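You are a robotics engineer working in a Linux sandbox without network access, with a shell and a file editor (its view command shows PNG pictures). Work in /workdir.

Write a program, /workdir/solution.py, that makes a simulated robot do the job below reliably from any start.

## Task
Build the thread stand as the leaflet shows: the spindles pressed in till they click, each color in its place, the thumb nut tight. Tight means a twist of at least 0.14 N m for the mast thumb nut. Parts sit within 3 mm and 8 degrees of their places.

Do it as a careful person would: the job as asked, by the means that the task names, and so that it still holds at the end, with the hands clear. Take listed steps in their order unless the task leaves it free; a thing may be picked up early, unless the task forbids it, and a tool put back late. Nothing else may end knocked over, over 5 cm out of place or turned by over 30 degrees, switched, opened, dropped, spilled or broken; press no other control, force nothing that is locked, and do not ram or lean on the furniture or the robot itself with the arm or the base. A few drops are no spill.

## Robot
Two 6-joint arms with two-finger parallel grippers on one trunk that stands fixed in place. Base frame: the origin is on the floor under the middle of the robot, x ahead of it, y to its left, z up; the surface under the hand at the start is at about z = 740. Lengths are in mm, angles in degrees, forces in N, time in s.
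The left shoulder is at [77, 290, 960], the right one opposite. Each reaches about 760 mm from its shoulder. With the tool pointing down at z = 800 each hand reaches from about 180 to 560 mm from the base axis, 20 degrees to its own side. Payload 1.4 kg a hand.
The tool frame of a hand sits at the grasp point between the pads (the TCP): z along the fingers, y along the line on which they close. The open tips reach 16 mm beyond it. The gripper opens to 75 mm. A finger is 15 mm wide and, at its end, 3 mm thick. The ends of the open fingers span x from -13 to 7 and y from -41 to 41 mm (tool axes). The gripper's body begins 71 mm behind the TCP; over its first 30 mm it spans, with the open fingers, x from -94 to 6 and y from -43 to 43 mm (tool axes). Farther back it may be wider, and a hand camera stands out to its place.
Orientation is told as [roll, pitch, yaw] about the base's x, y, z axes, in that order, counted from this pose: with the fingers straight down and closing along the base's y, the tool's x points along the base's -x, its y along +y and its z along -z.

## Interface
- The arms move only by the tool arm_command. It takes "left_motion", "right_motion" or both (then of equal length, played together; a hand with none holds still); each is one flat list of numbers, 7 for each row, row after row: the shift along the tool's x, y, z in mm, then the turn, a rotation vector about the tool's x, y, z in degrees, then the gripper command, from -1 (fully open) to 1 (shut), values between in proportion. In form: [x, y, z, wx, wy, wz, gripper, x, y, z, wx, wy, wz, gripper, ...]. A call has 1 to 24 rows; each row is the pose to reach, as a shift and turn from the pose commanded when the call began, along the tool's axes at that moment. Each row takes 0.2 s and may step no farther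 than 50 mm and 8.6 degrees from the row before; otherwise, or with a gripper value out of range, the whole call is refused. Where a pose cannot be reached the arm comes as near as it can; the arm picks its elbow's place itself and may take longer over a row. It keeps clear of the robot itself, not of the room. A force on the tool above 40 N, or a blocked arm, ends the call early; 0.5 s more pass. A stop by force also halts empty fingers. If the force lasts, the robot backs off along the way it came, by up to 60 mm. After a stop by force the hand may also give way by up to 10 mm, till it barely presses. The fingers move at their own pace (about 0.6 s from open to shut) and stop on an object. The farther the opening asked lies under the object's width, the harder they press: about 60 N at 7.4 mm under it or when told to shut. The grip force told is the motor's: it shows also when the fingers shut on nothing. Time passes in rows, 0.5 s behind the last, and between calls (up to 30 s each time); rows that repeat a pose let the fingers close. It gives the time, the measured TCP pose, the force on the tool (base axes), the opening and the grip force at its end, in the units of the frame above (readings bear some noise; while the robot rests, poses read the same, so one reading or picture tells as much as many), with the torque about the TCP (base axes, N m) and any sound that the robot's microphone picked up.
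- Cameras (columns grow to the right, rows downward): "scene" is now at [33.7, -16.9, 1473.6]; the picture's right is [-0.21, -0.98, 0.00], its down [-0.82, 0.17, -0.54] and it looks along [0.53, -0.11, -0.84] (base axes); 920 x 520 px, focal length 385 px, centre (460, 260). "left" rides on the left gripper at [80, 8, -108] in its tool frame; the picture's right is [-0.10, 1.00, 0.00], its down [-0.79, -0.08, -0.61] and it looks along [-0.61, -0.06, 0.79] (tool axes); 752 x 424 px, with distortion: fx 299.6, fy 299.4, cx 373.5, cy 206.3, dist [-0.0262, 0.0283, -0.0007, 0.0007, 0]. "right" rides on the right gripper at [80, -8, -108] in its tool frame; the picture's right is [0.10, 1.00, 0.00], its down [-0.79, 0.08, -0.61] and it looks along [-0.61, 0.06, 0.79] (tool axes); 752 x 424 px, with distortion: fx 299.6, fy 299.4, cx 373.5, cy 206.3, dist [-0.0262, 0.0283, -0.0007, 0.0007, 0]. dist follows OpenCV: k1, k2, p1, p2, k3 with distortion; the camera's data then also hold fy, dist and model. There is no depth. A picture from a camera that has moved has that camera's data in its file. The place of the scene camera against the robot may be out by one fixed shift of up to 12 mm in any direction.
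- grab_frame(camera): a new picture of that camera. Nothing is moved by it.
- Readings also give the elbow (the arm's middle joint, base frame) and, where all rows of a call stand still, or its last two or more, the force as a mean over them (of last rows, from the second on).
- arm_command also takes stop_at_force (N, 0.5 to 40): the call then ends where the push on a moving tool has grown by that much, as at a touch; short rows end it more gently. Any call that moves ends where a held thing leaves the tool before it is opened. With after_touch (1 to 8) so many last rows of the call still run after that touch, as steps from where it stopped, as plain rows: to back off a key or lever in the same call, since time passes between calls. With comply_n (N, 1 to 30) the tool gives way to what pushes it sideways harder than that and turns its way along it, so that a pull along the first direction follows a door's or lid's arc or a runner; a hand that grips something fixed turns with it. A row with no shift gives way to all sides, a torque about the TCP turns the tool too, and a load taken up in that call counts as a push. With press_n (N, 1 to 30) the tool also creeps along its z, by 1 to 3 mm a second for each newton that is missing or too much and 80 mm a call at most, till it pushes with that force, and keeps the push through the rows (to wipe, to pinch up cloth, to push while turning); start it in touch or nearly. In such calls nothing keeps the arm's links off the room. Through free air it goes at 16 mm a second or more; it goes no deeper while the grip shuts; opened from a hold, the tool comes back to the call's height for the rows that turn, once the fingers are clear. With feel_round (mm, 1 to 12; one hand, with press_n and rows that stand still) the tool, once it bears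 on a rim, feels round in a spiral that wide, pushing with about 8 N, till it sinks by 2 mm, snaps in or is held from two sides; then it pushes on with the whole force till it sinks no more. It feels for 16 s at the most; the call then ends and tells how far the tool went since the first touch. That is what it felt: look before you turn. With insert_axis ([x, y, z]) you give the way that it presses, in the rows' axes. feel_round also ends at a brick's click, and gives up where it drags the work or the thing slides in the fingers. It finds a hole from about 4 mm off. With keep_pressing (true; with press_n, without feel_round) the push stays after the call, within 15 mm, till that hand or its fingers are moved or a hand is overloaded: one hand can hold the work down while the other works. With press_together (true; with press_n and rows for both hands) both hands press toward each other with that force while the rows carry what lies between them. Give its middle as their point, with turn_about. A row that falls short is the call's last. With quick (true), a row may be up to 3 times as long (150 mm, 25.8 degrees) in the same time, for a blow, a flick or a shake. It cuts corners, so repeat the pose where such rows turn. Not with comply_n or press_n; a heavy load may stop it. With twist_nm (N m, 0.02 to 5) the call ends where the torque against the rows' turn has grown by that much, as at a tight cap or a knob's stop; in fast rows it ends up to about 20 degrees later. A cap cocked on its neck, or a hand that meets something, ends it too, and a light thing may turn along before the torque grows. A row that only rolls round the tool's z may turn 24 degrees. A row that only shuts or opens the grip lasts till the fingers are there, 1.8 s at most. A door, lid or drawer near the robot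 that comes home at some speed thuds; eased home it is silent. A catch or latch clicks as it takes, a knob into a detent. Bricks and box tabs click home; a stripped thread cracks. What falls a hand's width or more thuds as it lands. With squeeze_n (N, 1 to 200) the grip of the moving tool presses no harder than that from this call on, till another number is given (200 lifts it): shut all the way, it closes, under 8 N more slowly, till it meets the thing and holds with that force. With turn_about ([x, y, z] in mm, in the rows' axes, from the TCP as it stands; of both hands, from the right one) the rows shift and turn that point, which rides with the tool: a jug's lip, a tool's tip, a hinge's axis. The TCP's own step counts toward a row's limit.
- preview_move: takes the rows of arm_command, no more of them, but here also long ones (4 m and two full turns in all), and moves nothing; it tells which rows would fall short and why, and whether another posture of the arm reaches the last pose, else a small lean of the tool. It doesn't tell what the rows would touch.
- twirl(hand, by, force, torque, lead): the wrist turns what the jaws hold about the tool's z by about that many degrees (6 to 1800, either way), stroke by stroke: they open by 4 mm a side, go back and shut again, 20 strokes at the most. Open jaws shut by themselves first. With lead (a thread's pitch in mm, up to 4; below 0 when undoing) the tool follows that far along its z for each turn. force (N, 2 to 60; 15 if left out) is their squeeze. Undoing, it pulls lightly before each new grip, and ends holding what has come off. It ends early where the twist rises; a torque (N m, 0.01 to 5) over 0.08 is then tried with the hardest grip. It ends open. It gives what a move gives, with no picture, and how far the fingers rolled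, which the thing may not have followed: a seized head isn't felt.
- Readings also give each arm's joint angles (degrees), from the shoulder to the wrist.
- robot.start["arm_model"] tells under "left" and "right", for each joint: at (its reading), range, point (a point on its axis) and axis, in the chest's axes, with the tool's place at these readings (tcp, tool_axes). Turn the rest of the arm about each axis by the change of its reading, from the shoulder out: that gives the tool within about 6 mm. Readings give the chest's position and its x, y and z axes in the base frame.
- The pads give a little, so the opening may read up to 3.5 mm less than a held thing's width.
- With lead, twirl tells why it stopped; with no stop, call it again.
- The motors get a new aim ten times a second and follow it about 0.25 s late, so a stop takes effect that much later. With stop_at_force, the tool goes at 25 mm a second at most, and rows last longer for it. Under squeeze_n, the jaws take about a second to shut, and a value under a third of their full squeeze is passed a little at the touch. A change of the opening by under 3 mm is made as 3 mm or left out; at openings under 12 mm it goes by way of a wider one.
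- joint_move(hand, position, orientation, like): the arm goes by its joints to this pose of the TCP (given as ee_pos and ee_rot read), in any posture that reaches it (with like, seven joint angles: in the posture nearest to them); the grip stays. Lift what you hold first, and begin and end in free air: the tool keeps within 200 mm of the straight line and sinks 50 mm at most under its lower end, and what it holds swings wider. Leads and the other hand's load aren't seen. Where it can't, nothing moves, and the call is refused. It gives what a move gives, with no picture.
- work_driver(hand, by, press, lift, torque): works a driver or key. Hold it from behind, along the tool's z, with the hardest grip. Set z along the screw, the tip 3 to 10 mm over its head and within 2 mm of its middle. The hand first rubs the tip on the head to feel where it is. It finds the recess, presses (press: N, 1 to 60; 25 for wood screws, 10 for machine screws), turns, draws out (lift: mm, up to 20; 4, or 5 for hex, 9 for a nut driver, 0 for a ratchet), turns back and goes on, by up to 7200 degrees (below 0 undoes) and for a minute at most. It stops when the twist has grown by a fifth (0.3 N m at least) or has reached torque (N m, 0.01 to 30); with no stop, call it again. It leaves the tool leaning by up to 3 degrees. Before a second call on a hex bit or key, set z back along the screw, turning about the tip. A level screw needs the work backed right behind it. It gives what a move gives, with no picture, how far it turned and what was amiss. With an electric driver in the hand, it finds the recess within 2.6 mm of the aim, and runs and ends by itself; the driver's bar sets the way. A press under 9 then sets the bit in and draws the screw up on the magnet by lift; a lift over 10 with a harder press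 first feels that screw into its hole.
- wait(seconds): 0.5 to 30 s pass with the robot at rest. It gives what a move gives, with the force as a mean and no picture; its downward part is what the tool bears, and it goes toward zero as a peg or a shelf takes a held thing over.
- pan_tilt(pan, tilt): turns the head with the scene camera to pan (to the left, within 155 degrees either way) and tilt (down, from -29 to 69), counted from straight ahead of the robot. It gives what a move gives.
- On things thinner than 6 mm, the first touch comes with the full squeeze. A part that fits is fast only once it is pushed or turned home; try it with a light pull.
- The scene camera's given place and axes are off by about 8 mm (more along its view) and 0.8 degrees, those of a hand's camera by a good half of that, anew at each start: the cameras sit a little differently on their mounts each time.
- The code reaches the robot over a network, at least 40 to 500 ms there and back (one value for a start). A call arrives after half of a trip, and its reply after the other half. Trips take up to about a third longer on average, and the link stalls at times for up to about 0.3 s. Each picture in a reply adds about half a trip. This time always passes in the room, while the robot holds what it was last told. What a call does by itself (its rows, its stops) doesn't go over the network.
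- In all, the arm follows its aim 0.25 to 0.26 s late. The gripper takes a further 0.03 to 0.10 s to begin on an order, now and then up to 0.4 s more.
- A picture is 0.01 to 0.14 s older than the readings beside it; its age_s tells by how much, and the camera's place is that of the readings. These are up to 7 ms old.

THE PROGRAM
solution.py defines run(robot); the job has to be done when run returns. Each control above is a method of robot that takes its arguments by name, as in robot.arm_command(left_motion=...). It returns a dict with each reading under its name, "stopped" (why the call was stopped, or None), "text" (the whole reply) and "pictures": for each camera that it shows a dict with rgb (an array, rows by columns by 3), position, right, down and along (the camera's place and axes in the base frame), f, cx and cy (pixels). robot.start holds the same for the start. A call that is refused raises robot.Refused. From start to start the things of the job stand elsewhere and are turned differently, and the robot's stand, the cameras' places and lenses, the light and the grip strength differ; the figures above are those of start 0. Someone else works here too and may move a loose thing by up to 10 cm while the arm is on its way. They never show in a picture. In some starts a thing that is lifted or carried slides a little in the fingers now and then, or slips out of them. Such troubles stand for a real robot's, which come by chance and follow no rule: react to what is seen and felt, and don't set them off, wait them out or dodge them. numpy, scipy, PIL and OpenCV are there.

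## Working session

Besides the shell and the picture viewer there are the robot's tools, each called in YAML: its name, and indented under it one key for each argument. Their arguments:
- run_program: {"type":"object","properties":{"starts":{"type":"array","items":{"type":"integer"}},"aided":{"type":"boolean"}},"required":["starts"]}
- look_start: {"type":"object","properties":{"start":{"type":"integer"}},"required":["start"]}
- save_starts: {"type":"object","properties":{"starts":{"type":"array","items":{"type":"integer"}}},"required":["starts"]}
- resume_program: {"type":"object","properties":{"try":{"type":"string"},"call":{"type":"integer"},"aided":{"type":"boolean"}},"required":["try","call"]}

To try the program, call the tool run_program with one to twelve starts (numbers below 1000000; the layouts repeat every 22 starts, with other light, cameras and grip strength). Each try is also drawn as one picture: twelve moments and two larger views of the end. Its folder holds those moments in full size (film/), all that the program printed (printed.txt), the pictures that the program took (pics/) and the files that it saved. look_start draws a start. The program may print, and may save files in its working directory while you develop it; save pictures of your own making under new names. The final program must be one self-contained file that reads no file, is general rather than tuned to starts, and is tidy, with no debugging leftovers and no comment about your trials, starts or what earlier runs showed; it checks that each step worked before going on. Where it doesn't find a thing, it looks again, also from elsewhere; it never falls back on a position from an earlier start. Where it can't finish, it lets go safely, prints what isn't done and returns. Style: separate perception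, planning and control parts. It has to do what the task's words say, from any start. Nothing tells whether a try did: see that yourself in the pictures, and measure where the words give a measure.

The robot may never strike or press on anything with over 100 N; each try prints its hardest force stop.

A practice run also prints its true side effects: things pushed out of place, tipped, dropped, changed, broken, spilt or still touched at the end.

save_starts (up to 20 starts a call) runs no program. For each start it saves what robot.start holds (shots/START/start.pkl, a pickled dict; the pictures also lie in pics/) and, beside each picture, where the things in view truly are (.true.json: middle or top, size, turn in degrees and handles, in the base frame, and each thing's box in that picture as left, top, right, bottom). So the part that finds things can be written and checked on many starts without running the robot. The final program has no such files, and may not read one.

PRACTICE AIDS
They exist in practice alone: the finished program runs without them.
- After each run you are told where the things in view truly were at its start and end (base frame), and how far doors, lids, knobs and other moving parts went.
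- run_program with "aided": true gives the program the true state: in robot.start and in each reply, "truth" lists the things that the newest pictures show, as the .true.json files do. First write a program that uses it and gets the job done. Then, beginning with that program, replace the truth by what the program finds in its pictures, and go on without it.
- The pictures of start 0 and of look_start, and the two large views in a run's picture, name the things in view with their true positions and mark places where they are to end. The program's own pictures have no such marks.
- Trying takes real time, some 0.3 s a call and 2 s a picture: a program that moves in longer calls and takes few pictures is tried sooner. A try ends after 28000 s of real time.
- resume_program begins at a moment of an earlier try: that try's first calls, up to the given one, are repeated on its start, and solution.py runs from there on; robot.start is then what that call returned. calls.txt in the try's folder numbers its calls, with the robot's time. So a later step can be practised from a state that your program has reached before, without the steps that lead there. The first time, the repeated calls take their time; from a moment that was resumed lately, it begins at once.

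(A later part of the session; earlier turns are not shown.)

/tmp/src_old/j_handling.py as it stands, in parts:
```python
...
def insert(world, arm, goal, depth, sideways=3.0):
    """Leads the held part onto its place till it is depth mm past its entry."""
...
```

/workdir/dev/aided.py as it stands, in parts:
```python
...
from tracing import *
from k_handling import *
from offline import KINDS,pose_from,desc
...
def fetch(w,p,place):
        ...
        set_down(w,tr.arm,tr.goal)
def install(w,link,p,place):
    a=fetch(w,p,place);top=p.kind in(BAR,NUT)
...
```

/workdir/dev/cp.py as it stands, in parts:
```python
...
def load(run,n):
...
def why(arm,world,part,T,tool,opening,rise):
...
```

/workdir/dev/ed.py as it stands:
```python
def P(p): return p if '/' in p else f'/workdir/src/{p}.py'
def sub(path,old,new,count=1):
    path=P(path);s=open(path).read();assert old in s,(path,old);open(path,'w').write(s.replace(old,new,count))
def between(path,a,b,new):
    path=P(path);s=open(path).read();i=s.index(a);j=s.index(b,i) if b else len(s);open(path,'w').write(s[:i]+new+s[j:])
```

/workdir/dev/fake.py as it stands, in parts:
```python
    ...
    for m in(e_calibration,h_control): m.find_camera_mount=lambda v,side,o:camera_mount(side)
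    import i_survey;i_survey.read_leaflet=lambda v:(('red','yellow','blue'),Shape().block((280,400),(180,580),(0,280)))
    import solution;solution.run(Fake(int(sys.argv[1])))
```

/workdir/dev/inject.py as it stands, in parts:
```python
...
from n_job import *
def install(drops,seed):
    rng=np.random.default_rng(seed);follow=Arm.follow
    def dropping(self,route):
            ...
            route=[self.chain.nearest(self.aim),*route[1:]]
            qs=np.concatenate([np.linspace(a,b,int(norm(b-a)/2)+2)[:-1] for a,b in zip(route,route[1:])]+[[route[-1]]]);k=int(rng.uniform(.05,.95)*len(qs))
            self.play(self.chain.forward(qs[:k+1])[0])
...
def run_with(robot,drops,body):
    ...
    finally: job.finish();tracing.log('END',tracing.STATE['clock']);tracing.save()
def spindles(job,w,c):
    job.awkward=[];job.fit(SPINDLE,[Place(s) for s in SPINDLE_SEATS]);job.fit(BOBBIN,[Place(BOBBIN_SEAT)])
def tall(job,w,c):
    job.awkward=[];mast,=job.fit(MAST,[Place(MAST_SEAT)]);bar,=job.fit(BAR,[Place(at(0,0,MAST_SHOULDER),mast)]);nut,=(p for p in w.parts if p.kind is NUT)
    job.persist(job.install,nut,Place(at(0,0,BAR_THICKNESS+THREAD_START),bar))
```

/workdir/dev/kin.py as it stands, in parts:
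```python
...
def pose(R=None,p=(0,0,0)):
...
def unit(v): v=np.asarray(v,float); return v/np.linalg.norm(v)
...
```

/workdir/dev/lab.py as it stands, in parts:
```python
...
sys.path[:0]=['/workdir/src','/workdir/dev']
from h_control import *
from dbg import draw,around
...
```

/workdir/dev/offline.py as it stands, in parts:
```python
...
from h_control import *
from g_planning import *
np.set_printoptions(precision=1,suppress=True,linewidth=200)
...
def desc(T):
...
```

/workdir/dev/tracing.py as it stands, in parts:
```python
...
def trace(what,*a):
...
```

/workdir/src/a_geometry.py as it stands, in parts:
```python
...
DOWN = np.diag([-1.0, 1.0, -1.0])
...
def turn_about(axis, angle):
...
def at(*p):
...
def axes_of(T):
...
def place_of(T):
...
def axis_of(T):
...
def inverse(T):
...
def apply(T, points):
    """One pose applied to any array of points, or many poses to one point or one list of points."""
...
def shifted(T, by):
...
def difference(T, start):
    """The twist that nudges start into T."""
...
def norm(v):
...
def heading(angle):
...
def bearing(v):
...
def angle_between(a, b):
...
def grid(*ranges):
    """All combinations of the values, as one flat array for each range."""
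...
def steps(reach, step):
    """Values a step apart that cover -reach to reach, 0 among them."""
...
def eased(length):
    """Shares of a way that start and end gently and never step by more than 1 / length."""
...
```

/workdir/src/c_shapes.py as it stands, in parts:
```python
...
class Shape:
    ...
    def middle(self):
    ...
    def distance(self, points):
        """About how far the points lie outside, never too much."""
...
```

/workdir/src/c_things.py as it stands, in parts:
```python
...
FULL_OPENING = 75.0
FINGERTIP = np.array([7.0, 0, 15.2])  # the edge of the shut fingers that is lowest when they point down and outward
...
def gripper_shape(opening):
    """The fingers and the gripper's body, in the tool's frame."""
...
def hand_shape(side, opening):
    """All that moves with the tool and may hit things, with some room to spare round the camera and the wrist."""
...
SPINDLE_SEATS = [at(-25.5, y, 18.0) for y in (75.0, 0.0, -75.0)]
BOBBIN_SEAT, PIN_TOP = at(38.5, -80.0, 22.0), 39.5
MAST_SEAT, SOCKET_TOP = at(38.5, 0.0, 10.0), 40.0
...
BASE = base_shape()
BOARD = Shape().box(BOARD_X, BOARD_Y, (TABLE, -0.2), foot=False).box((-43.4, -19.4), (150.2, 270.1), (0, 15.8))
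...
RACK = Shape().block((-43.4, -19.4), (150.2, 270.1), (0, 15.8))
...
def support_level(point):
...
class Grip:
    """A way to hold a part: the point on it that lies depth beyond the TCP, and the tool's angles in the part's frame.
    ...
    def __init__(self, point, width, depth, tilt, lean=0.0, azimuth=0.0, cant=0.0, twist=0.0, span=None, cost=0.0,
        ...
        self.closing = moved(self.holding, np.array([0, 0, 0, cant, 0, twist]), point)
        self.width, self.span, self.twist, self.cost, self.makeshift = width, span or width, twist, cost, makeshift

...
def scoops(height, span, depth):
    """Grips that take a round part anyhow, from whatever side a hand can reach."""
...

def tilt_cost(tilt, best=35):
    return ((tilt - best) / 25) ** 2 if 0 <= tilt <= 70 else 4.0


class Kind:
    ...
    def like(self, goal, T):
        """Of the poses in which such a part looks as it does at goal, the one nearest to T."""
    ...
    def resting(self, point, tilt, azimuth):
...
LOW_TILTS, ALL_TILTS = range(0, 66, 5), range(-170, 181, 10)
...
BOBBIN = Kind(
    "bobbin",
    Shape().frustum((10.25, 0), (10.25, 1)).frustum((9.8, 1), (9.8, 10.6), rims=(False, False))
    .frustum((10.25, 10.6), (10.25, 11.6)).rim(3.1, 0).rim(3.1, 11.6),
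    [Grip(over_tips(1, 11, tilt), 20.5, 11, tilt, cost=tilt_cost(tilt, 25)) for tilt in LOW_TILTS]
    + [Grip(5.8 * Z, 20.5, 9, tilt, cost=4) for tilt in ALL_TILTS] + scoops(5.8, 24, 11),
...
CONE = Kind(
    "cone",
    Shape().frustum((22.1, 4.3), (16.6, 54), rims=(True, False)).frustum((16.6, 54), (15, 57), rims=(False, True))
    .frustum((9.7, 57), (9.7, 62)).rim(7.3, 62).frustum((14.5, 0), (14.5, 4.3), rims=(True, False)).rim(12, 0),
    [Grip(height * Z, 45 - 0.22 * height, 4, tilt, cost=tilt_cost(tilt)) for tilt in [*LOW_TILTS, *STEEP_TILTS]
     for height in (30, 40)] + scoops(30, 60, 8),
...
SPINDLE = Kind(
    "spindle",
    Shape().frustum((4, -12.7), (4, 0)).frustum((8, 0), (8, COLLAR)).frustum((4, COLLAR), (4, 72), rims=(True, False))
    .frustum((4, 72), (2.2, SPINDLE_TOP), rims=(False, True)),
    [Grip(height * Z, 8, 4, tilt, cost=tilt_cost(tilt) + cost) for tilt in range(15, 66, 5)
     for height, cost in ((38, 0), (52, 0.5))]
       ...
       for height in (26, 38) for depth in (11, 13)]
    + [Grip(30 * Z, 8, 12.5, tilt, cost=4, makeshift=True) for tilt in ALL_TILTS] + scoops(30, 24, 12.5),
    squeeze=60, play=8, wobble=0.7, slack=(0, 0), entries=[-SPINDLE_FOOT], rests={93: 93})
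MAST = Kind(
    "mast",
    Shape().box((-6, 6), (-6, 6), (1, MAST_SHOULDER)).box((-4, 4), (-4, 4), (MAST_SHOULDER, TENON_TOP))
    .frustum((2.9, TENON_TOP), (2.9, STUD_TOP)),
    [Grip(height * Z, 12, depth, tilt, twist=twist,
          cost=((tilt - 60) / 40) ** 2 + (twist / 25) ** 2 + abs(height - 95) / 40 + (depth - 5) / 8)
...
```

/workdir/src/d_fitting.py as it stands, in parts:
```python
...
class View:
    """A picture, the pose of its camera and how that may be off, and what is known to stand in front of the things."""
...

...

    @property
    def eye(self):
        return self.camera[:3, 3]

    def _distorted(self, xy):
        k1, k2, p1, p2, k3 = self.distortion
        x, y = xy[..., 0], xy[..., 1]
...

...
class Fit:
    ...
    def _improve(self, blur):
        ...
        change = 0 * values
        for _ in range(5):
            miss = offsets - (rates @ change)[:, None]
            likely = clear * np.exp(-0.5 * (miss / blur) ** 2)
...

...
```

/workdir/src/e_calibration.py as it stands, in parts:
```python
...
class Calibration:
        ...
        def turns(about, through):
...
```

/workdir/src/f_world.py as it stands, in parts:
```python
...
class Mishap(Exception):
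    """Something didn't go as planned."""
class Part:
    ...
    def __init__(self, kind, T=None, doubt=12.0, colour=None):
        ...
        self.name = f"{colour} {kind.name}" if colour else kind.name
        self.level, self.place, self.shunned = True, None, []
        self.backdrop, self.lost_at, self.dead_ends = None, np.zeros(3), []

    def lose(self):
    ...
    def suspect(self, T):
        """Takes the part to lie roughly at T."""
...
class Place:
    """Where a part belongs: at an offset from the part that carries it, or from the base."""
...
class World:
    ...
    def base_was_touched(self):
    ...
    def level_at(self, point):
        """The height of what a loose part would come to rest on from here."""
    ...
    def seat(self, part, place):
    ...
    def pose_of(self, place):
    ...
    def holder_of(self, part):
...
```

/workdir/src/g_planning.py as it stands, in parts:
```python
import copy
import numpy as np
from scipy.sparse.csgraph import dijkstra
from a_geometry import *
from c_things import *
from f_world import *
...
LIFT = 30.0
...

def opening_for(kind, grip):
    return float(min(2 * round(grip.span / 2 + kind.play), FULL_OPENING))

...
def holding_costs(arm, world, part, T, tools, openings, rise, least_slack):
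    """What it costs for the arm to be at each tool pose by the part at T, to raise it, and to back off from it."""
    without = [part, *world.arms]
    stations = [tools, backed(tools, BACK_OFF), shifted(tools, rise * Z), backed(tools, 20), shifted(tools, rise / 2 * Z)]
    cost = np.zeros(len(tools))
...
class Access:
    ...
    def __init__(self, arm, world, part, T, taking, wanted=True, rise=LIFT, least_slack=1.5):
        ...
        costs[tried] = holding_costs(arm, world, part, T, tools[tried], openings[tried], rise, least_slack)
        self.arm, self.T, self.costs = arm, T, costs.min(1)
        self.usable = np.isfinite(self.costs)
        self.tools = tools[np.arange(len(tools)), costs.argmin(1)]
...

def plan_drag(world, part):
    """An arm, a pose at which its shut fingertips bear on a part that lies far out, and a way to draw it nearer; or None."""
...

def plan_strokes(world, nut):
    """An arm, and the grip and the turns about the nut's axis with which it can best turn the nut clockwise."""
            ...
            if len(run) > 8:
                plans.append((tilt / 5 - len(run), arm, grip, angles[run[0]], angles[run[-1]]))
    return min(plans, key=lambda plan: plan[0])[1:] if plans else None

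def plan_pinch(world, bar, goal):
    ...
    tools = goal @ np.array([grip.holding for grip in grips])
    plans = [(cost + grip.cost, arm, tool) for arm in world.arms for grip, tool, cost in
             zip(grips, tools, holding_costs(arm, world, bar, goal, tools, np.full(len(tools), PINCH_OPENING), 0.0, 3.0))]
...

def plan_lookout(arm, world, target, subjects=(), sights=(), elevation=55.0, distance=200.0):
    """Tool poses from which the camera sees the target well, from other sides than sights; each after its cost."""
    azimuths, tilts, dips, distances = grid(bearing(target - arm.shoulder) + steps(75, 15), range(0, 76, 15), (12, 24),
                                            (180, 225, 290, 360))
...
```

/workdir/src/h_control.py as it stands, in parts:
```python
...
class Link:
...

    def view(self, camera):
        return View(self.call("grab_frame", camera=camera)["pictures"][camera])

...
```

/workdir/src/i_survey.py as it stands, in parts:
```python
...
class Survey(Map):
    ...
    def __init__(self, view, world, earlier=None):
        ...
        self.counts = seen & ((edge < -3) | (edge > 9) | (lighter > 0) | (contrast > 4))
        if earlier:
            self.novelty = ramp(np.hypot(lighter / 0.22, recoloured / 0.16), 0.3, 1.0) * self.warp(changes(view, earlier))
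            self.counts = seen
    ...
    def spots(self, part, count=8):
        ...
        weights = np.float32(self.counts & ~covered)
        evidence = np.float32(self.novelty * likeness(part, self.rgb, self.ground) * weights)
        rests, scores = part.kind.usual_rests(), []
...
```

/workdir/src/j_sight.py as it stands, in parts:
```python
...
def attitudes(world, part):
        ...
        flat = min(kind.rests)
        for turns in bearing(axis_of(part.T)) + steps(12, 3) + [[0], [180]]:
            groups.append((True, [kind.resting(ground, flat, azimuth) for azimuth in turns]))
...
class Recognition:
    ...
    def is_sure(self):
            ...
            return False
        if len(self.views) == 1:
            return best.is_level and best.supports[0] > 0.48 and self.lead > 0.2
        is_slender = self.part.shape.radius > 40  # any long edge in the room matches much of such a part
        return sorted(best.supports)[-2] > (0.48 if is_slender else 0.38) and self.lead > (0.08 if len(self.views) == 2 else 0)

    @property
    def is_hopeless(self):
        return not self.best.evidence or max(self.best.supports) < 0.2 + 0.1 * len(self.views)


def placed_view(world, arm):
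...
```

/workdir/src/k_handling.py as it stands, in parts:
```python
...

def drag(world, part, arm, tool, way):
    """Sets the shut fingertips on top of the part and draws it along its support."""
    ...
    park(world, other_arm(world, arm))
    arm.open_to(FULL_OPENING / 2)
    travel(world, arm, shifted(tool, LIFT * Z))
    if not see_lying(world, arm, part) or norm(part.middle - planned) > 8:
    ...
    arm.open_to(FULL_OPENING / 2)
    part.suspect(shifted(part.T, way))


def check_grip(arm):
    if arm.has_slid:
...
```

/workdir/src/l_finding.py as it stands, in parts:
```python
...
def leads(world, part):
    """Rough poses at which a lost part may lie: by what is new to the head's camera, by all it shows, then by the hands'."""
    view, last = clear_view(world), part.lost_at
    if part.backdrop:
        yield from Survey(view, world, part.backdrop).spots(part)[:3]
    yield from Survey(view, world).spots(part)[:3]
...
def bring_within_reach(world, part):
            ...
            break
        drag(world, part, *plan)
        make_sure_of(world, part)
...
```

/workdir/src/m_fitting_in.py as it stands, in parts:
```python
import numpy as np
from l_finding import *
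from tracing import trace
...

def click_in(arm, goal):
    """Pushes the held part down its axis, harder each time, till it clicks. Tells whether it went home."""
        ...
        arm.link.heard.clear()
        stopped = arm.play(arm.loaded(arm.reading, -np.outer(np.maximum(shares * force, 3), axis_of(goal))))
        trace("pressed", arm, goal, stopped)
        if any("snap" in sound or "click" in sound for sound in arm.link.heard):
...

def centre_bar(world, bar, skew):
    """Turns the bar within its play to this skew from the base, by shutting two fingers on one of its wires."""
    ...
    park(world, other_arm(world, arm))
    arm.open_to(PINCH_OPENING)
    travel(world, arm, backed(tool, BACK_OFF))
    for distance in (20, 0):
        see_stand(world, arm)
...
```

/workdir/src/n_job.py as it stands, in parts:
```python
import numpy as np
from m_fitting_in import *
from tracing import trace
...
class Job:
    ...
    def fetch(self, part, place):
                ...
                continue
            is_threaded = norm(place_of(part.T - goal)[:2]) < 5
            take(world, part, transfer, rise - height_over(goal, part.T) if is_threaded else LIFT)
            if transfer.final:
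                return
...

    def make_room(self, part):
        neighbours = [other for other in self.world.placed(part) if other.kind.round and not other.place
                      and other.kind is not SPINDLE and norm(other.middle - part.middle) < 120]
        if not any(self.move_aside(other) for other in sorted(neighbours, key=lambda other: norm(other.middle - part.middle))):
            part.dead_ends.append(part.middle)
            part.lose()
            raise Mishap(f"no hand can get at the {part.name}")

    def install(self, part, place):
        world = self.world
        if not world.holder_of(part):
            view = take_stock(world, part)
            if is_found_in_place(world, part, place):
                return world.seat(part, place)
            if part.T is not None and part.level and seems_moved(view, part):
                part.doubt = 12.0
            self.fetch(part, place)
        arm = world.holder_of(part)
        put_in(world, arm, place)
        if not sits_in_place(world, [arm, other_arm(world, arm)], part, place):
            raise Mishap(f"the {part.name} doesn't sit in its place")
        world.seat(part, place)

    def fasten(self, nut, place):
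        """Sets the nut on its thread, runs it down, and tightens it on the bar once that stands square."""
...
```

```bash
cd /workdir; cat > /tmp/e1.py <<'E'
import sys;sys.path.insert(0,'dev')
from ed import *
between('m_fitting_in','def click_in(','def centre_bar(','''def is_fast(arm):
    """Whether the held part stays down under a light pull."""
    start, low = arm.aim, arm.lead
    arm.must_play(arm.loaded(arm.reading, np.outer((0.5, 1, 1.5, 2, 2.5, 2.5), Z)))
    rise = height_over(low, arm.lead)
    trace("note", "pulled", rise)
    arm.nudge(difference(start, arm.aim), pace=4.0)
    return rise < 2.5


def click_in(arm, goal):
    """Pushes the held part down its axis, harder each time, till it clicks. Tells whether it went home."""
    shares = np.r_[eased(7), 1, 1, 1, 1 - eased(6)]
    for force in (24, 30, 35):
        if arm.link.has_heard_click:
            return True
        stopped = arm.play(arm.loaded(arm.reading, -np.outer(np.maximum(shares * force, 3), axis_of(goal))))
        trace("pressed", arm, goal, stopped)
    return arm.link.has_heard_click or is_fast(arm)


def enter(world, arm, place):
    """Brings the held part into the mouth of its place. Gives the pose that it is to go down to.

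    A cone's wide mouth needs no feeling for.
    """
    part = arm.held
    for _ in range(2):
        goal = line_up(world, arm, place)
        world.base_was_touched()
        if part.kind is CONE or all(tap_in(arm, goal, entry) for entry in part.kind.entries):
            return goal
    raise Mishap(f"the {part.name} doesn't go in")


def put_in(world, arm, place):
    """Slides the held part into its place and lets go."""
    part = arm.held
    if not (slide_home(arm, enter(world, arm, place)) or is_well_in(world, arm, place)):
        raise Mishap(f"the {part.name} sticks on its way in")
    let_go(arm)
    part.level, part.doubt = False, 12.0


def stands_in(world, part, place):
    """Whether the part is in line with its place, and some way in."""
    miss = difference(part.T, part.kind.like(world.pose_of(place), part.T))
    return norm(miss[:2]) < 5 and miss[2] < part.kind.entry - 2 and norm(miss[3:5]) < 20


def press_in(world, arm, place):
    """Presses the held spindle into its hole till it clicks, and lets go.

    A hand that comes from the side would shove the base, so it only sets the spindle in, to be taken anew from above.
    """
    part = arm.held
    arm.link.heard.clear()
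    was_in = stands_in(world, part, place)
    goal = part.kind.like(world.pose_of(place), part.T) if was_in else enter(world, arm, place)
    if not was_in and angle_between(axis_of(arm.tool), -Z) > 52:
        slide_home(arm, goal)
        part.has_clicked = arm.link.has_heard_click
    elif click_in(arm, goal):
        part.has_clicked = True
    else:
        raise Mishap("the spindle doesn't click")
    world.base_was_touched()
    let_go(arm)
    part.level, part.doubt = False, 12.0


''')
sub('m_fitting_in','''        stopped = arm.play(arm.loaded(arm.reading, -np.outer(np.maximum(shares * force, 3), axis_of(goal))))
        trace("pressed", arm, goal, stopped)''','''        arm.play(arm.loaded(arm.reading, -np.outer(np.maximum(shares * force, 3), axis_of(goal))))
        trace("pressed", arm, goal)''')
sub('h_control','''    def view(self, camera):
        return View(''','''    @property
    def has_heard_click(self):
        return any("snap" in sound or "click" in sound for sound in self.heard)

    def view(self, camera):
        return View(''')
sub('f_world','self.level, self.place, self.shunned = True, None, []','self.level, self.place, self.has_clicked, self.shunned = True, None, False, []')
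between('n_job','    def install(','    def fasten(','''    def install(self, part, place):
        world = self.world
        if not world.holder_of(part):
            view = take_stock(world, part)
            if is_found_in_place(world, part, place) and not part.has_to_click:
                return world.seat(part, place)
            if part.T is not None and part.level and seems_moved(view, part):
                part.doubt = 12.0
            self.fetch(part, place)
        arm = world.holder_of(part)
        (press_in if part.kind is SPINDLE else put_in)(world, arm, place)
        if not sits_in_place(world, [arm, other_arm(world, arm)], part, place) or part.has_to_click:
            raise Mishap(f"the {part.name} doesn't sit in its place")
        world.seat(part, place)

''')
sub('f_world','self.level, self.place, self.has_clicked, self.shunned = True, None, False, []','self.level, self.place, self.has_to_click, self.shunned = True, None, kind is SPINDLE, []')
sub('m_fitting_in','part.has_clicked = arm.link.has_heard_click','part.has_to_click = not arm.link.has_heard_click')
sub('m_fitting_in','part.has_clicked = True','part.has_to_click = False')
sub('n_job','''            is_threaded = norm(place_of(part.T - goal)[:2]) < 5
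            take(world, part, transfer, rise - height_over(goal, part.T) if is_threaded else LIFT)
''','''            if part.has_to_click and transfer.final and stands_in(world, part, place):
                return take(world, part, transfer, 0.0)
            is_threaded = norm(place_of(part.T - goal)[:2]) < 5
            take(world, part, transfer, max(rise - height_over(goal, part.T), 10) if is_threaded else LIFT)
''')
sub('n_job','''        if not any(self.move_aside(other) for other in sorted(neighbours, key=lambda other: norm(other.middle - part.middle))):
            part.dead_ends.append(part.middle)
            part.lose()
            raise Mishap(f"no hand can get at the {part.name}")
''','''        if any(self.move_aside(other) for other in sorted(neighbours, key=lambda other: norm(other.middle - part.middle))):
            return
        push = plan_push(self.world, part)
        if push is None:
            part.dead_ends.append(part.middle)
            part.lose()
            raise Mishap(f"no hand can get at the {part.name}")
        shove(self.world, part, push)
''')
sub('n_job','''    def make_room(self, part):
''','''    def make_room(self, part):
        """Moves a neighbour out of the way of a part that no hand can grip, or else pushes the part into the open."""
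''')
sub('n_job','for _ in range(5):\n            bring','for _ in range(7):\n            bring')
between('g_planning','def plan_drag(','def plan_strokes(','''class Shove:
    """Moving a part without a grip: the arm's shut fingertips go from tip along the way, bearing down with load N."""

    def __init__(self, arm, world, part, tip, way, load, tilts):
        without, hand = [part, *world.arms], hand_shape(arm.side, 0)
        azimuths, tilts, leans = grid(bearing(part.middle - arm.shoulder) + steps(30, 10), tilts, steps(45, 15))
        tools = pose(turn_about(Z, azimuths) @ turn_about(X, leans) @ turn_about(-Y, tilts) @ DOWN, tip) @ at(*-FINGERTIP)
        costs = (leans / 25) ** 2 + np.where(hand.gaps(tools, part.shape, part.T, 2.0) > (-3 if load else 1), 0, np.inf)
        for shift in (0 * way, way, way / 2, LIFT * Z):
            free = np.isfinite(costs)
            if free.any():
                station = shifted(tools[free], shift)
                costs[free] += posture_costs(arm, world, station, without, 1.5) + crowding_costs(hand, station, world, without) / 2
        self.arm, self.tool, self.way, self.load, self.cost = arm, tools[costs.argmin()], way, load, 0.75 * costs.min()


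def cheapest(plans):
    """Of pairs of a cost and a plan, the plan that costs least; None if none can be done."""
    cost, plan = min(plans, key=lambda pair: pair[0], default=(np.inf, None))
    return plan if np.isfinite(cost) else None


def plan_drag(world, part):
    """A shove by the top of a part that lies far out, which draws it nearer; or None."""
    top = (*part.middle[:2], apply(part.T, part.shape.samples)[:, 2].max())
    plans = []
    for arm in world.arms:
        angles, lengths = grid(bearing(arm.shoulder - part.middle) + steps(70, 10), range(15, 61, 5))
        ways = lengths[:, None] * heading(angles)
        gains = norm((part.middle - arm.shoulder)[:2]) - norm((part.middle + ways - arm.shoulder)[:, :2])
        for share in (0.5, 1.1):
            gains -= crowding_costs(part.shape, shifted(part.T, share * ways + Z), world, [part, *world.arms])
        gains[[support_level(part.middle + 1.3 * way) != support_level(part.middle) for way in ways]] = -np.inf
        if gains.max() > 6:
            drag = Shove(arm, world, part, top, ways[gains.argmax()], 2.0, range(45, 80, 2))
            plans.append((drag.cost - gains.max() / 4, drag))
    return cheapest(plans)


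def handiness(world, part, points):
    """For each place where the part's middle might be, the room round it, less some for being far from the arms."""
    things = [(RACK, np.eye(4), 0), *world.obstacles(part, *world.arms)]
    room = sum(np.min([shape.distance(apply(inverse(T), points + height * Z)) for shape, T, _ in things], 0).clip(0, enough)
               for height, enough in ((0, 40), (60, 90)))
    reach = np.min([norm((points - arm.shoulder)[..., :2]) for arm in world.arms], 0)
    return room - np.abs(reach - 400) / 4


def plan_push(world, part):
    """A shove against the side of a part that is hemmed in, which brings it more into the open; or None."""
    angles, lengths = grid(bearing(axis_of(part.T)) + np.arange(0, 360, 20), (25, 50, 85))
    ways, body = lengths[:, None] * heading(angles), apply(part.T, part.shape.samples) - part.middle
    gains = handiness(world, part, part.middle + ways) - handiness(world, part, part.middle[None])
    for shape, T, *_ in world.supports() + world.obstacles(part, *world.arms):
        for share in (0.25, 0.5, 0.75, 1):
            gains[part.shape.gaps(shifted(part.T, share * ways + 3 * Z), shape, T, 1.0) < -1.5] = -np.inf
    plans = []
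    for gain, way in sorted(zip(gains, ways), key=lambda pair: -pair[0]):
        if gain > -5 and sum(np.isfinite(cost) for cost, _ in plans) < 4:
            extent = -(body[np.abs(np.cross(body, unit(way))[:, 2]) < 9] @ unit(way)).min()
            for arm, run_up, height in product(world.arms, (7, 16), (-3, 1)):
                tip = part.middle - (extent + run_up) * unit(way) + height * Z
                push = Shove(arm, world, part, tip, way + run_up * unit(way), 0.0, range(0, 66, 8))
                plans.append((push.cost - gain / 8 + height / 2, push))
    return cheapest(plans)


''')
sub('g_planning','import copy\n','import copy\nfrom itertools import product\n')
sub('g_planning','''                plans.append((tilt / 5 - len(run), arm, grip, angles[run[0]], angles[run[-1]]))
    return min(plans, key=lambda plan: plan[0])[1:] if plans else None''','''                plans.append((tilt / 5 - len(run), (arm, grip, angles[run[0]], angles[run[-1]])))
    return cheapest(plans)''')
between('g_planning','    plans = [(cost + grip.cost, arm, tool) for arm','\n\ndef plan_lookout','''    openings = np.full(len(tools), PINCH_OPENING)
    return cheapest([(cost + grip.cost, (arm, tool)) for arm in world.arms
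                     for grip, tool, cost in zip(grips, tools, holding_costs(arm, world, bar, goal, tools, openings, 0.0, 3.0))])
''')
# cheapest goes to the top
s=open('src/g_planning.py').read();i=s.index('def cheapest(');j=s.index('def plan_drag(');c=s[i:j];s=s[:i]+s[j:];s=s.replace('def opening_for(',c+'def opening_for(',1);open('src/g_planning.py','w').write(s)
sub('g_planning','''        self.arm, self.T, self.costs = arm, T, costs.min(1)
''','''        if taking and kind is SPINDLE:
            turned = np.isfinite(costs) & np.c_[[grip.cant != 0 for grip in kind.grips]]
            gripped = (tools @ inverse(np.array([grip.holding for grip in kind.grips]))[:, None])[turned]
            costs[turned] += crowding_costs(part.shape, shifted(gripped, 5 * Z), world, [part, *world.arms])
        self.arm, self.T, self.costs = arm, T, costs.min(1)
''')
sub('c_things','''        self.width, self.span, self.twist, self.cost, self.makeshift = width, span or width, twist, cost, makeshift''',
'''        self.width, self.span, self.cant, self.twist = width, span or width, cant, twist
        self.cost, self.makeshift = cost, makeshift''')
sub('c_things','''    + [Grip(30 * Z, 8, 12.5, tilt, cost=4, makeshift=True) for tilt in ALL_TILTS] + scoops(30, 24, 12.5),''',
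'''    + [Grip(height * Z, 8, 12.5, tilt, cant=cant, span=8 + abs(cant) / 3, cost=4 + (cant / 20) ** 2 + abs(height - 30) / 15,
            makeshift=True) for tilt in range(20, 161, 10) for height in (16, 30, 55) for cant in steps(60, 20)],''')
between('k_handling','def drag(','def check_grip(','''def shove(world, part, plan):
    """Moves the part along its support with the shut fingertips."""
    arm, way, planned = plan.arm, plan.way, part.middle
    trace("drag", part, arm, plan.tool, way)
    park(world, other_arm(world, arm))
    arm.open_to(FULL_OPENING / 2)
    travel(world, arm, shifted(plan.tool, LIFT * Z))
    if not see_lying(world, arm, part) or norm(part.middle - planned) > 8:
        part.doubt = 12.0
        raise Mishap(f"the {part.name} isn't where it was")
    tool = shifted(plan.tool, part.middle - planned)
    arm.close(10)
    arm.glide(shifted(tool, 5 * Z), pace=5.0)
    arm.settle(shifted(tool, 4 * Z), across=1.0, along=2.0)
    start = shifted(arm.aim, (-5 if plan.load else height_over(arm.tool @ pose(axes_of(arm.tool).T), tool)) * Z)
    shifts = np.outer(np.r_[0, 0, 0, eased(norm(way) / 4), 1], way @ axes_of(arm.calibration.robot_base))
    forces = -plan.load * np.outer(np.minimum(np.arange(len(shifts)) / 2, 1), Z)
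    arm.must_play(arm.loaded(shifted(start, shifts), forces))
    trace("slid", arm, shifted(tool, way))
    arm.glide(shifted(arm.tool, LIFT * Z), pace=5.0)
    part.suspect(shifted(part.T, way))


''')
sub('k_handling','''(-5 if plan.load else height_over(arm.tool @ pose(axes_of(arm.tool).T), tool)) * Z)''','''(place_of(tool - arm.tool)[2] - plan.load / 2) * Z)''')
sub('k_handling','''    arm.open_to(FULL_OPENING / 2)
    travel(world, arm, shifted(plan.tool, LIFT * Z))''','''    arm.open_to(PINCH_OPENING)
    travel(world, arm, shifted(plan.tool, LIFT * Z))''')
sub('k_handling','''    part.suspect(shifted(part.T, way))
''','''    arm.open_to(PINCH_OPENING)
    part.suspect(shifted(part.T, way))
''')
sub('g_planning','''        for shift in (0 * way, way, way / 2, LIFT * Z):
            free = np.isfinite(costs)
            if free.any():
                station = shifted(tools[free], shift)
''','''        for shift, opening in ((0 * way, 0), (way, 0), (way / 2, 0), (LIFT * Z, PINCH_OPENING), (way + LIFT * Z, PINCH_OPENING)):
            free = np.isfinite(costs)
            if free.any():
                hand, station = hand_shape(arm.side, opening), shifted(tools[free], shift)
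''')
sub('g_planning','''        without, hand = [part, *world.arms], hand_shape(arm.side, 0)
''','''        without = [part, *world.arms]
''')
sub('g_planning','np.where(hand.gaps(tools, part.shape, part.T, 2.0)','np.where(gripper_shape(0).gaps(tools, part.shape, part.T, 2.0)')
sub('g_planning','0.75 * costs.min()','0.6 * costs.min()')
sub('l_finding','''        drag(world, part, *plan)''','''        shove(world, part, plan)''')
sub('l_finding','''    view, last = clear_view(world), part.lost_at
''','''    view, last = clear_view(world), part.lost_at
    find_stand(world, view)
''')
sub('j_sight','''        if len(self.views) == 1:
            return best.is_level and best.supports[0] > 0.48 and self.lead > 0.2
        is_slender = self.part.shape.radius > 40  # any long edge in the room matches much of such a part
        return sorted(best.supports)[-2] > (0.48 if is_slender else 0.38) and self.lead > (0.08 if len(self.views) == 2 else 0)
''','''        is_slender = self.part.shape.radius > 40  # any long edge in the room matches much of such a part
        if len(self.views) == 1:
            return best.is_level and best.supports[0] > 0.48 and self.lead > 0.2 and (not is_slender or best.evidence > 55)
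        support = sorted(best.supports)[-2]
        if is_slender:
            return support > 0.52 and self.lead > 0.08 or support > 0.385 and self.lead > 0.27 and best.evidence > 30 * len(self.views)
        return support > 0.38 and self.lead > (0.08 if len(self.views) == 2 else 0)
''')
sub('j_sight','''        for turns in bearing(axis_of(part.T)) + steps(12, 3) + [[0], [180]]:''','''        for turns in bearing(axis_of(part.T)) + (steps(88, 4) if kind is SPINDLE else steps(12, 3)) + [[0], [180]]:''')
sub('i_survey','''self.novelty * likeness(part, self.rgb, self.ground) * weights)''','''self.novelty * np.maximum(likeness(part, self.rgb, self.ground), self.least_likeness) * weights)''')
sub('i_survey','''        if earlier:
''','''        self.least_likeness = 0.4 if earlier else 0.0
        if earlier:
''')
E
python3 /tmp/e1.py; export OMP_NUM_THREADS=1; cat > /tmp/t1.py <<'E'
import sys,time;sys.path.insert(0,'dev')
from cp import *
for run,n,mid,az,tilt in (('037_start7',98,None,0,0),('037_start2',533,None,0,0)):
    job,w=load(run,n);print([ (p.name,p.T is None,p.lost_at.round()) for p in w.parts if p.kind is SPINDLE],apply(w.arms[0].calibration.robot_base,np.zeros(3)))
E
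python3 /tmp/t1.py; ls runs/036_start69/ runs/036_start70 | tr '\n' ' '; grep STEP runs/036_start{69,70,71,74}/log.txt | grep "mast" | cut -c1-80
```

```text
[('spindle', False, array([0., 0., 0.])), ('spindle', False, array([0., 0., 0.])), ('spindle', True, array([62., 76., 12.]))] [-500.92   66.14 -751.  ]
[('spindle', True, array([ -1., -13.,  23.])), ('spindle', False, array([ 64., 196., 162.])), ('spindle', False, array([ 171., -175.,   -4.]))] [-462.57  -20.71 -751.  ]
runs/036_start69/: calls.txt film.png log.txt printed.txt shots.pkl solution.py  runs/036_start70: calls.txt film.png log.txt printed.txt shots.pkl solution.py runs/036_start69/log.txt:#169 STEP mast clock 381.3 real 545 cpu 87
runs/036_start70/log.txt:#165 STEP mast clock 342.0 real 514 cpu 71
runs/036_start71/log.txt:#138 STEP mast clock 270.9 real 405 cpu 56
runs/036_start74/log.txt:#141 STEP mast clock 322.2 real 579 cpu 54
```

```bash
cd /workdir; export OMP_NUM_THREADS=1 OPENBLAS_NUM_THREADS=1; cat > dev/push_test.py <<'E'
"random lying spindles round the stand: can they be gripped or pushed?"
import sys,time;sys.path.insert(0,'/workdir/dev')
from cp import *
run,n=(('037_start1',57),('037_start7',68))[int(sys.argv[1])]
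job,w=load(run,n);rng=np.random.default_rng(int(sys.argv[1]))
P=lambda k:[p for p in w.parts if p.kind is k]
w.seat(P(MAST)[0],Place(MAST_SEAT));w.seat(P(BOBBIN)[0],Place(BOBBIN_SEAT));w.seat(P(SPINDLE)[2],Place(SPINDLE_SEATS[0]));w.seat(P(SPINDLE)[1],Place(SPINDLE_SEATS[1]))
p=P(SPINDLE)[0];k=0
while k<int(sys.argv[2]):
    pt=np.array([rng.uniform(-70,130),rng.uniform(-110,200),0]);pt[2]=w.level_at(pt);az=rng.uniform(0,360);p.T=SPINDLE.resting(pt,93,az);p.doubt=2.
    if min(p.shape.gaps(p.T[None],s,T,5.)[0] for s,T,*_ in w.supports()+w.obstacles(p,*w.arms))<-.5: continue
    k+=1;out=f'{p.middle.round()} az {az:.0f}:'
    for i in range(3):
        t=time.time();tr=plan_transfer(w,p,w.pose_of(Place(SPINDLE_SEATS[2])),31);t1=time.time()-t
        if tr: out+=f' grip {tr.arm.name[0]} {tr.cost:.0f} cant {tr.grip.cant:.0f} {tracing.desc(p.T@tr.tool_on_part)} ({t1:.0f}s)';break
        t=time.time();s=plan_push(w,p);t2=time.time()-t
        if not s: out+=f' NONE ({t2:.0f}s)';break
        out+=f' push {s.arm.name[0]} {s.way[:2].round()} {tracing.desc(s.tool)} ({t2:.0f}s)';pt=p.middle+s.way-10*unit(s.way);pt[2]=w.level_at(pt);p.T=SPINDLE.resting(pt,93,az)
        while min(p.shape.gaps(p.T[None],s,T,5.)[0] for s,T,*_ in w.supports()+[(BASE,w.base)])<-.5: p.T=shifted(p.T,2*Z)
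    print(out,flush=True)
E
(python3 dev/push_test.py 0 16 > /tmp/a.txt 2>&1 &); python3 dev/push_test.py 1 16 2>&1; sleep 20; cat /tmp/a.txt
```

```text
[ 32. 185.   7.] az 52: grip l 5 cant 0 az-55 tilt10 lean-10 (7s)
[120. -13.   7.] az 152: push r [32. -4.] az42 tilt48 lean30 (0s) push r [25. 32.] az41 tilt48 lean30 (1s) push r [-10. -31.] az43 tilt48 lean30 (1s)
[-64. 124.   7.] az 194: grip l 11 cant -40 az14 tilt3 lean2 (4s)
[-14.  40.  25.] az 353: push r [-98. -23.] az36 tilt42 lean-15 (1s) grip l 5 cant 0 az-50 tilt39 lean-30 (11s)
[122. 115.   7.] az 195: push l [32. -3.] az-24 tilt48 lean0 (1s) push l [  3. -32.] az-23 tilt48 lean0 (1s) push l [ 8. 31.] az-25 tilt48 lean0 (1s)
[-15. -60.  25.] az 349: grip r 10 cant 0 az96 tilt10 lean10 (5s)
[ 87. -51.   7.] az 289: push r [66. 76.] az47 tilt50 lean45 (1s) push l [ -1. -32.] az-41 tilt56 lean0 (0s) push r [ 1. 41.] az42 tilt48 lean30 (0s)
[-32. -85.  25.] az 308: grip r 8 cant 0 az-52 tilt7 lean-0 (6s)
[102. 162.   7.] az 170: push l [-65.  12.] az-21 tilt48 lean0 (0s) grip l 15 cant -60 az-19 tilt8 lean8 (3s)
[ 74. 149.   7.] az 101: grip l 7 cant 20 az-5 tilt10 lean-10 (3s)
[123. -63.   7.] az 174: push r [34. 46.] az47 tilt48 lean0 (0s) push r [-3. 41.] az40 tilt48 lean30 (1s) push r [  2. -32.] az43 tilt48 lean30 (1s)
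[109.  21.   7.] az 212: push l [32. -4.] az-52 tilt48 lean0 (3s) push r [ 28. -30.] az52 tilt53 lean45 (0s) push r [-2. 41.] az40 tilt53 lean45 (0s)
[ 95. 165.   7.] az 238: push l [-61.  25.] az-21 tilt40 lean0 (1s) grip l 5 cant 0 az-16 tilt10 lean10 (5s)
[ 96. -91.   7.] az 297: grip r 20 cant -60 az5 tilt19 lean3 (2s)
[103.  86.   7.] az 292: grip l 8 cant 0 az-68 tilt37 lean0 (2s)
[-2. 59. 25.] az 71: push l [-1. 92.] az-75 tilt34 lean-30 (2s) grip l 4 cant 0 az-65 tilt40 lean-30 (1s)
[-67. 142.   7.] az 329: grip l 5 cant 0 az-31 tilt27 lean0 (9s)
[117. 143.   7.] az 1: grip l 6 cant 0 az1 tilt37 lean-0 (3s)
[ 101. -100.    7.] az 263: push r [30. 59.] az4 tilt42 lean15 (2s) push r [15. 28.] az30 tilt48 lean0 (1s) push r [19. 36.] az22 tilt48 lean30 (0s)
[-10.  21.  25.] az 10: push l [-99. -18.] az-20 tilt42 lean-15 (2s) grip l 5 cant 0 az-47 tilt34 lean-30 (11s)
[-45.  98.  25.] az 233: grip l 7 cant 0 az-32 tilt30 lean30 (5s)
[ 27. 166.   7.] az 336: grip l 5 cant 0 az-24 tilt27 lean0 (5s)
[ 2. 67. 25.] az 116: grip l 17 cant 40 az-64 tilt3 lean-2 (3s)
[108. -40.   7.] az 224: push r [52. 23.] az42 tilt48 lean0 (1s) push r [-8. 31.] az40 tilt53 lean45 (0s) push r [ 10. -40.] az42 tilt53 lean45 (2s)
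[ 11. -48.  25.] az 33: grip r 8 cant 0 az33 tilt27 lean0 (3s)
[15. 82. 25.] az 358: push l [19. 90.] az-46 tilt28 lean-15 (0s) grip l 5 cant 0 az-2 tilt27 lean-0 (4s)
[120.  33.   7.] az 273: push l [ 26. -61.] az-46 tilt56 lean0 (2s) push r [12. 39.] az33 tilt48 lean30 (1s) push l [  2. -41.] az-36 tilt56 lean0 (2s)
[116. -74.   7.] az 262: push r [26. 51.] az38 tilt48 lean0 (1s) push r [19. 36.] az22 tilt48 lean30 (0s) push r [ 5. 41.] az24 tilt48 lean30 (1s)
[115. 190.   7.] az 5: grip l 6 cant 0 az5 tilt37 lean-0 (2s)
[103. 194.   7.] az 345: grip l 6 cant 0 az-15 tilt37 lean-0 (3s)
[94. 39.  7.] az 84: push l [41. 39.] az-40 tilt50 lean-15 (3s) push l [23. 22.] az-33 tilt48 lean0 (0s) push l [  8. -31.] az-28 tilt50 lean15 (0s)
[ 90. 176.   7.] az 96: push l [26. 19.] az-15 tilt48 lean0 (0s) push l [31.  9.] az-3 tilt48 lean0 (0s) push l [-39. -11.] az-2 tilt48 lean0 (0s)
```

```bash
cd /workdir; export OMP_NUM_THREADS=1 OPENBLAS_NUM_THREADS=1; cat > /tmp/e2.py <<'E'
import sys;sys.path.insert(0,'dev')
from ed import *
between('c_things','    + [Grip(height * Z, 8, 12.5, tilt, cant=cant','    squeeze=60, play=8, wobble=0.7','''    + [Grip(height * Z, 8, depth_for(overlap, tilt), tilt, cant=cant, span=8 + abs(cant) / 3, makeshift=True,
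            cost=4 + (cant / 20) ** 2 + abs(height - 30) / 15 + ((tilt - 90) / 40) ** 2)
       for tilt in range(30, 151, 10) for height, overlap in ((16, 5.6), (30, 5), (55, 3.7)) for cant in steps(60, 20)],
''')
sub('c_things','def tilt_cost(','''def depth_for(overlap, tilt):
    """The depth of a grip at which the fingertips reach so far past a part's axis."""
    return 15.7 - (overlap - 7.5 * abs(np.cos(np.radians(tilt)))) / np.sin(np.radians(tilt))


def tilt_cost(''')
sub('g_planning','return room - np.abs(reach - 400) / 4','return room - ((reach - 400) / 25) ** 2')
E
python3 /tmp/e2.py; (python3 dev/push_test.py 0 16 > /tmp/a.txt 2>&1 &); python3 dev/push_test.py 1 16 2>&1 | grep "push\|NONE"; sleep 20; grep "push\|NONE" /tmp/a.txt
```

```text
[120. -13.   7.] az 152: push r [ 22. -24.] az62 tilt48 lean30 (1s) push r [-25. -32.] az50 tilt48 lean0 (1s) push r [40. 52.] az37 tilt43 lean30 (0s)
[122. 115.   7.] az 195: push l [31.  8.] az-34 tilt40 lean0 (1s) push l [-47.  47.] az-43 tilt56 lean0 (0s) push l [-83.  39.] az-21 tilt40 lean0 (0s)
[ 87. -51.   7.] az 289: push r [58. 32.] az32 tilt35 lean15 (0s) push r [-21. -24.] az37 tilt42 lean15 (0s) push r [21. 24.] az49 tilt48 lean0 (0s)
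[102. 162.   7.] az 170: push l [-65.  12.] az-21 tilt48 lean0 (1s) grip l 17 cant -60 az136 tilt2 lean-2 (3s)
[123. -63.   7.] az 174: push r [-27. -18.] az19 tilt35 lean15 (1s) push r [34. 46.] az46 tilt48 lean0 (0s) push r [19. 26.] az36 tilt42 lean15 (0s)
[109.  21.   7.] az 212: push r [ 22. -53.] az53 tilt53 lean45 (1s) push r [27. 17.] az39 tilt38 lean30 (1s) push r [-10. -30.] az42 tilt48 lean30 (1s)
[ 101. -100.    7.] az 263: push r [-9. 40.] az9 tilt35 lean15 (1s) push r [19. 36.] az30 tilt40 lean0 (0s) push r [-19. -36.] az42 tilt48 lean30 (1s)
[-10.  21.  25.] az 10: push l [-99. -18.] az-20 tilt42 lean-15 (2s) grip l 5 cant 0 az-47 tilt34 lean-30 (11s)
[ 2. 67. 25.] az 116: push l [22. 89.] az-79 tilt48 lean-30 (5s) grip l 10 cant 20 az18 tilt20 lean-20 (3s)
[108. -40.   7.] az 224: push r [ -3. -32.] az55 tilt50 lean15 (1s) push r [ -3. -32.] az40 tilt48 lean0 (0s) push r [-72. -71.] az38 tilt48 lean0 (1s)
[116. -74.   7.] az 262: push r [-33.  25.] az28 tilt48 lean0 (0s) push r [ 17. -27.] az31 tilt48 lean0 (1s) push r [15. 28.] az29 tilt40 lean0 (1s)
[94. 39.  7.] az 84: push l [41. 39.] az-40 tilt50 lean-15 (3s) push l [-46.  34.] az-33 tilt48 lean0 (1s) push l [-56.  84.] az-32 tilt48 lean0 (0s)
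```

```bash
cd /workdir; export OMP_NUM_THREADS=1 OPENBLAS_NUM_THREADS=1; cat > /tmp/t2.py <<'E'
import sys,time;sys.path.insert(0,'/workdir/dev')
from cp import *
job,w=load('037_start7',68)
P=lambda k:[p for p in w.parts if p.kind is k]
w.seat(P(MAST)[0],Place(MAST_SEAT));w.seat(P(BOBBIN)[0],Place(BOBBIN_SEAT));w.seat(P(SPINDLE)[2],Place(SPINDLE_SEATS[0]));w.seat(P(SPINDLE)[1],Place(SPINDLE_SEATS[1]))
p=P(SPINDLE)[0]
for pt,az in (((120,-13,0),152),((109,21,0),212),((123,-63,0),174)):
  p.T=SPINDLE.resting(np.array(pt,float),93,az)
  for arm in w.arms:
    tools=(p.T@SPINDLE.turns@np.array([g.closing for g in SPINDLE.grips])[:,None]);G=np.repeat(np.arange(len(tools)),36);tools=tools.reshape(-1,4,4)
    ok=np.isfinite(posture_costs(arm,w,tools,[p,*w.arms],1.5));tools,G=tools[ok],G[ok]
    g=hand_shape(arm.side,24.).gaps(tools,BOARD,np.eye(4),3.);ok=g>.2
    print(pt,arm.name,'bearing %.0f reach %.0f'%(bearing(p.middle-arm.shoulder),norm((p.middle-arm.shoulder)[:2])),len(g),ok.sum())
    for t,k in list(zip(tools[ok],G[ok]))[::max(1,ok.sum()//2)][:2]:
        gr=SPINDLE.grips[k];print('  ',tracing.desc(t),gr.cant,end=' ');
        import io,contextlib;b=io.StringIO()
        with contextlib.redirect_stdout(b): why(arm,w,p,p.T,t,opening_for(SPINDLE,gr),30)
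        print(' | '.join(l.split(']',1)[1] for l in b.getvalue().split('\n')[:2]))
E
python3 /tmp/t2.py
```

```text
(120, -13, 0) left bearing -34 reach 677 47 6
   az-21 tilt29 lean-29 60.0  slack 7.9 self 4.5 fore 5 [('table', 8.8), ('board', -2.0), ('base', -5.9), ('mast', -15.3)] |  slack 9.6 self 9.0 fore 13 [('base', 1.7), ('mast', -1.0)]
   az-68 tilt38 lean-17 60.0  slack 3.8 self 4.5 fore 47 [('board', -0.9), ('base', -2.1), ('mast', -8.2)] |  slack 4.7 self 9.0 fore 52 [('mast', 2.5)]
(120, -13, 0) right bearing 21 reach 603 167 0
(109, 21, 0) left bearing -32 reach 649 151 0
(109, 21, 0) right bearing 25 reach 606 71 23
   az60 tilt33 lean21 -60.0  slack 7.2 self -2.4 fore 41 [('table', 8.3), ('board', -2.5), ('mast', 6.7)] |  slack 11.7 self 9.0 fore 54 [('mast', -4.9)]
   az44 tilt26 lean21 -60.0  slack 11.7 self -1.3 fore 22 [('table', 8.0), ('board', -2.8), ('base', 3.0), ('mast', -12.9)] |  slack 14.6 self 9.0 fore 30 [('mast', -7.0)]
(123, -63, 0) left bearing -37 reach 709 5 0
(123, -63, 0) right bearing 17 reach 589 189 0
```

```bash
cd /workdir; export OMP_NUM_THREADS=1 OPENBLAS_NUM_THREADS=1; cat > /tmp/e3.py <<'E'
import sys;sys.path.insert(0,'dev')
from ed import *
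sub('g_planning','(25, 50, 85))','(25, 50, 85, 130))')
sub('g_planning','for share in (0.25, 0.5, 0.75, 1):\n            gains[part','for share in np.linspace(0.125, 1, 8):\n            gains[part')
sub('g_planning','if gain > -5 and','if gain > 3 and')
sub('c_things','for tilt in range(30, 151, 10) for height, overlap','for tilt in range(40, 141, 10) for height, overlap')
sub('dev/inject.py','def install(drops,seed):','LOW=[.05]\ndef install(drops,seed):')
sub('dev/inject.py','rng.uniform(.05,.95)','rng.uniform(LOW[0],.98)')
sub('dev/inject.py','''def spindles(job,w,c):
    job.awkward=[];job.fit(SPINDLE,[Place(s) for s in SPINDLE_SEATS]);job.fit(BOBBIN,[Place(BOBBIN_SEAT)])''','''def spindles(job,w,c):
    job.awkward=[];job.fit(MAST,[Place(MAST_SEAT)]);n_job.ATTEMPTS=6
    for s in SPINDLE_SEATS:
        try: job.fit(SPINDLE,[Place(s)])
        except Mishap as e:
            print('FAILED',e);job.finish();w.parts=[p for p in w.parts if p.place or not getattr(p,'dropped',0)]''')
E
python3 /tmp/e3.py; timeout 500 python3 dev/fake.py 3 2>&1 | tail -3 | cut -c1-200; cat > solution.py <<'E'
import sys,os;sys.path[:0]=['/workdir/src','/workdir/dev']
import inject
def run(robot): print(os.getcwd());inject.LOW[0]=.4;inject.run_with(robot,{'spindle':3},inject.spindles)
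E
```

```text
Stopped: the parts board and the leaflet don't show. Not done: bobbin, mast, spindles, cone holders, cones, guide bar, thumb nut.
```

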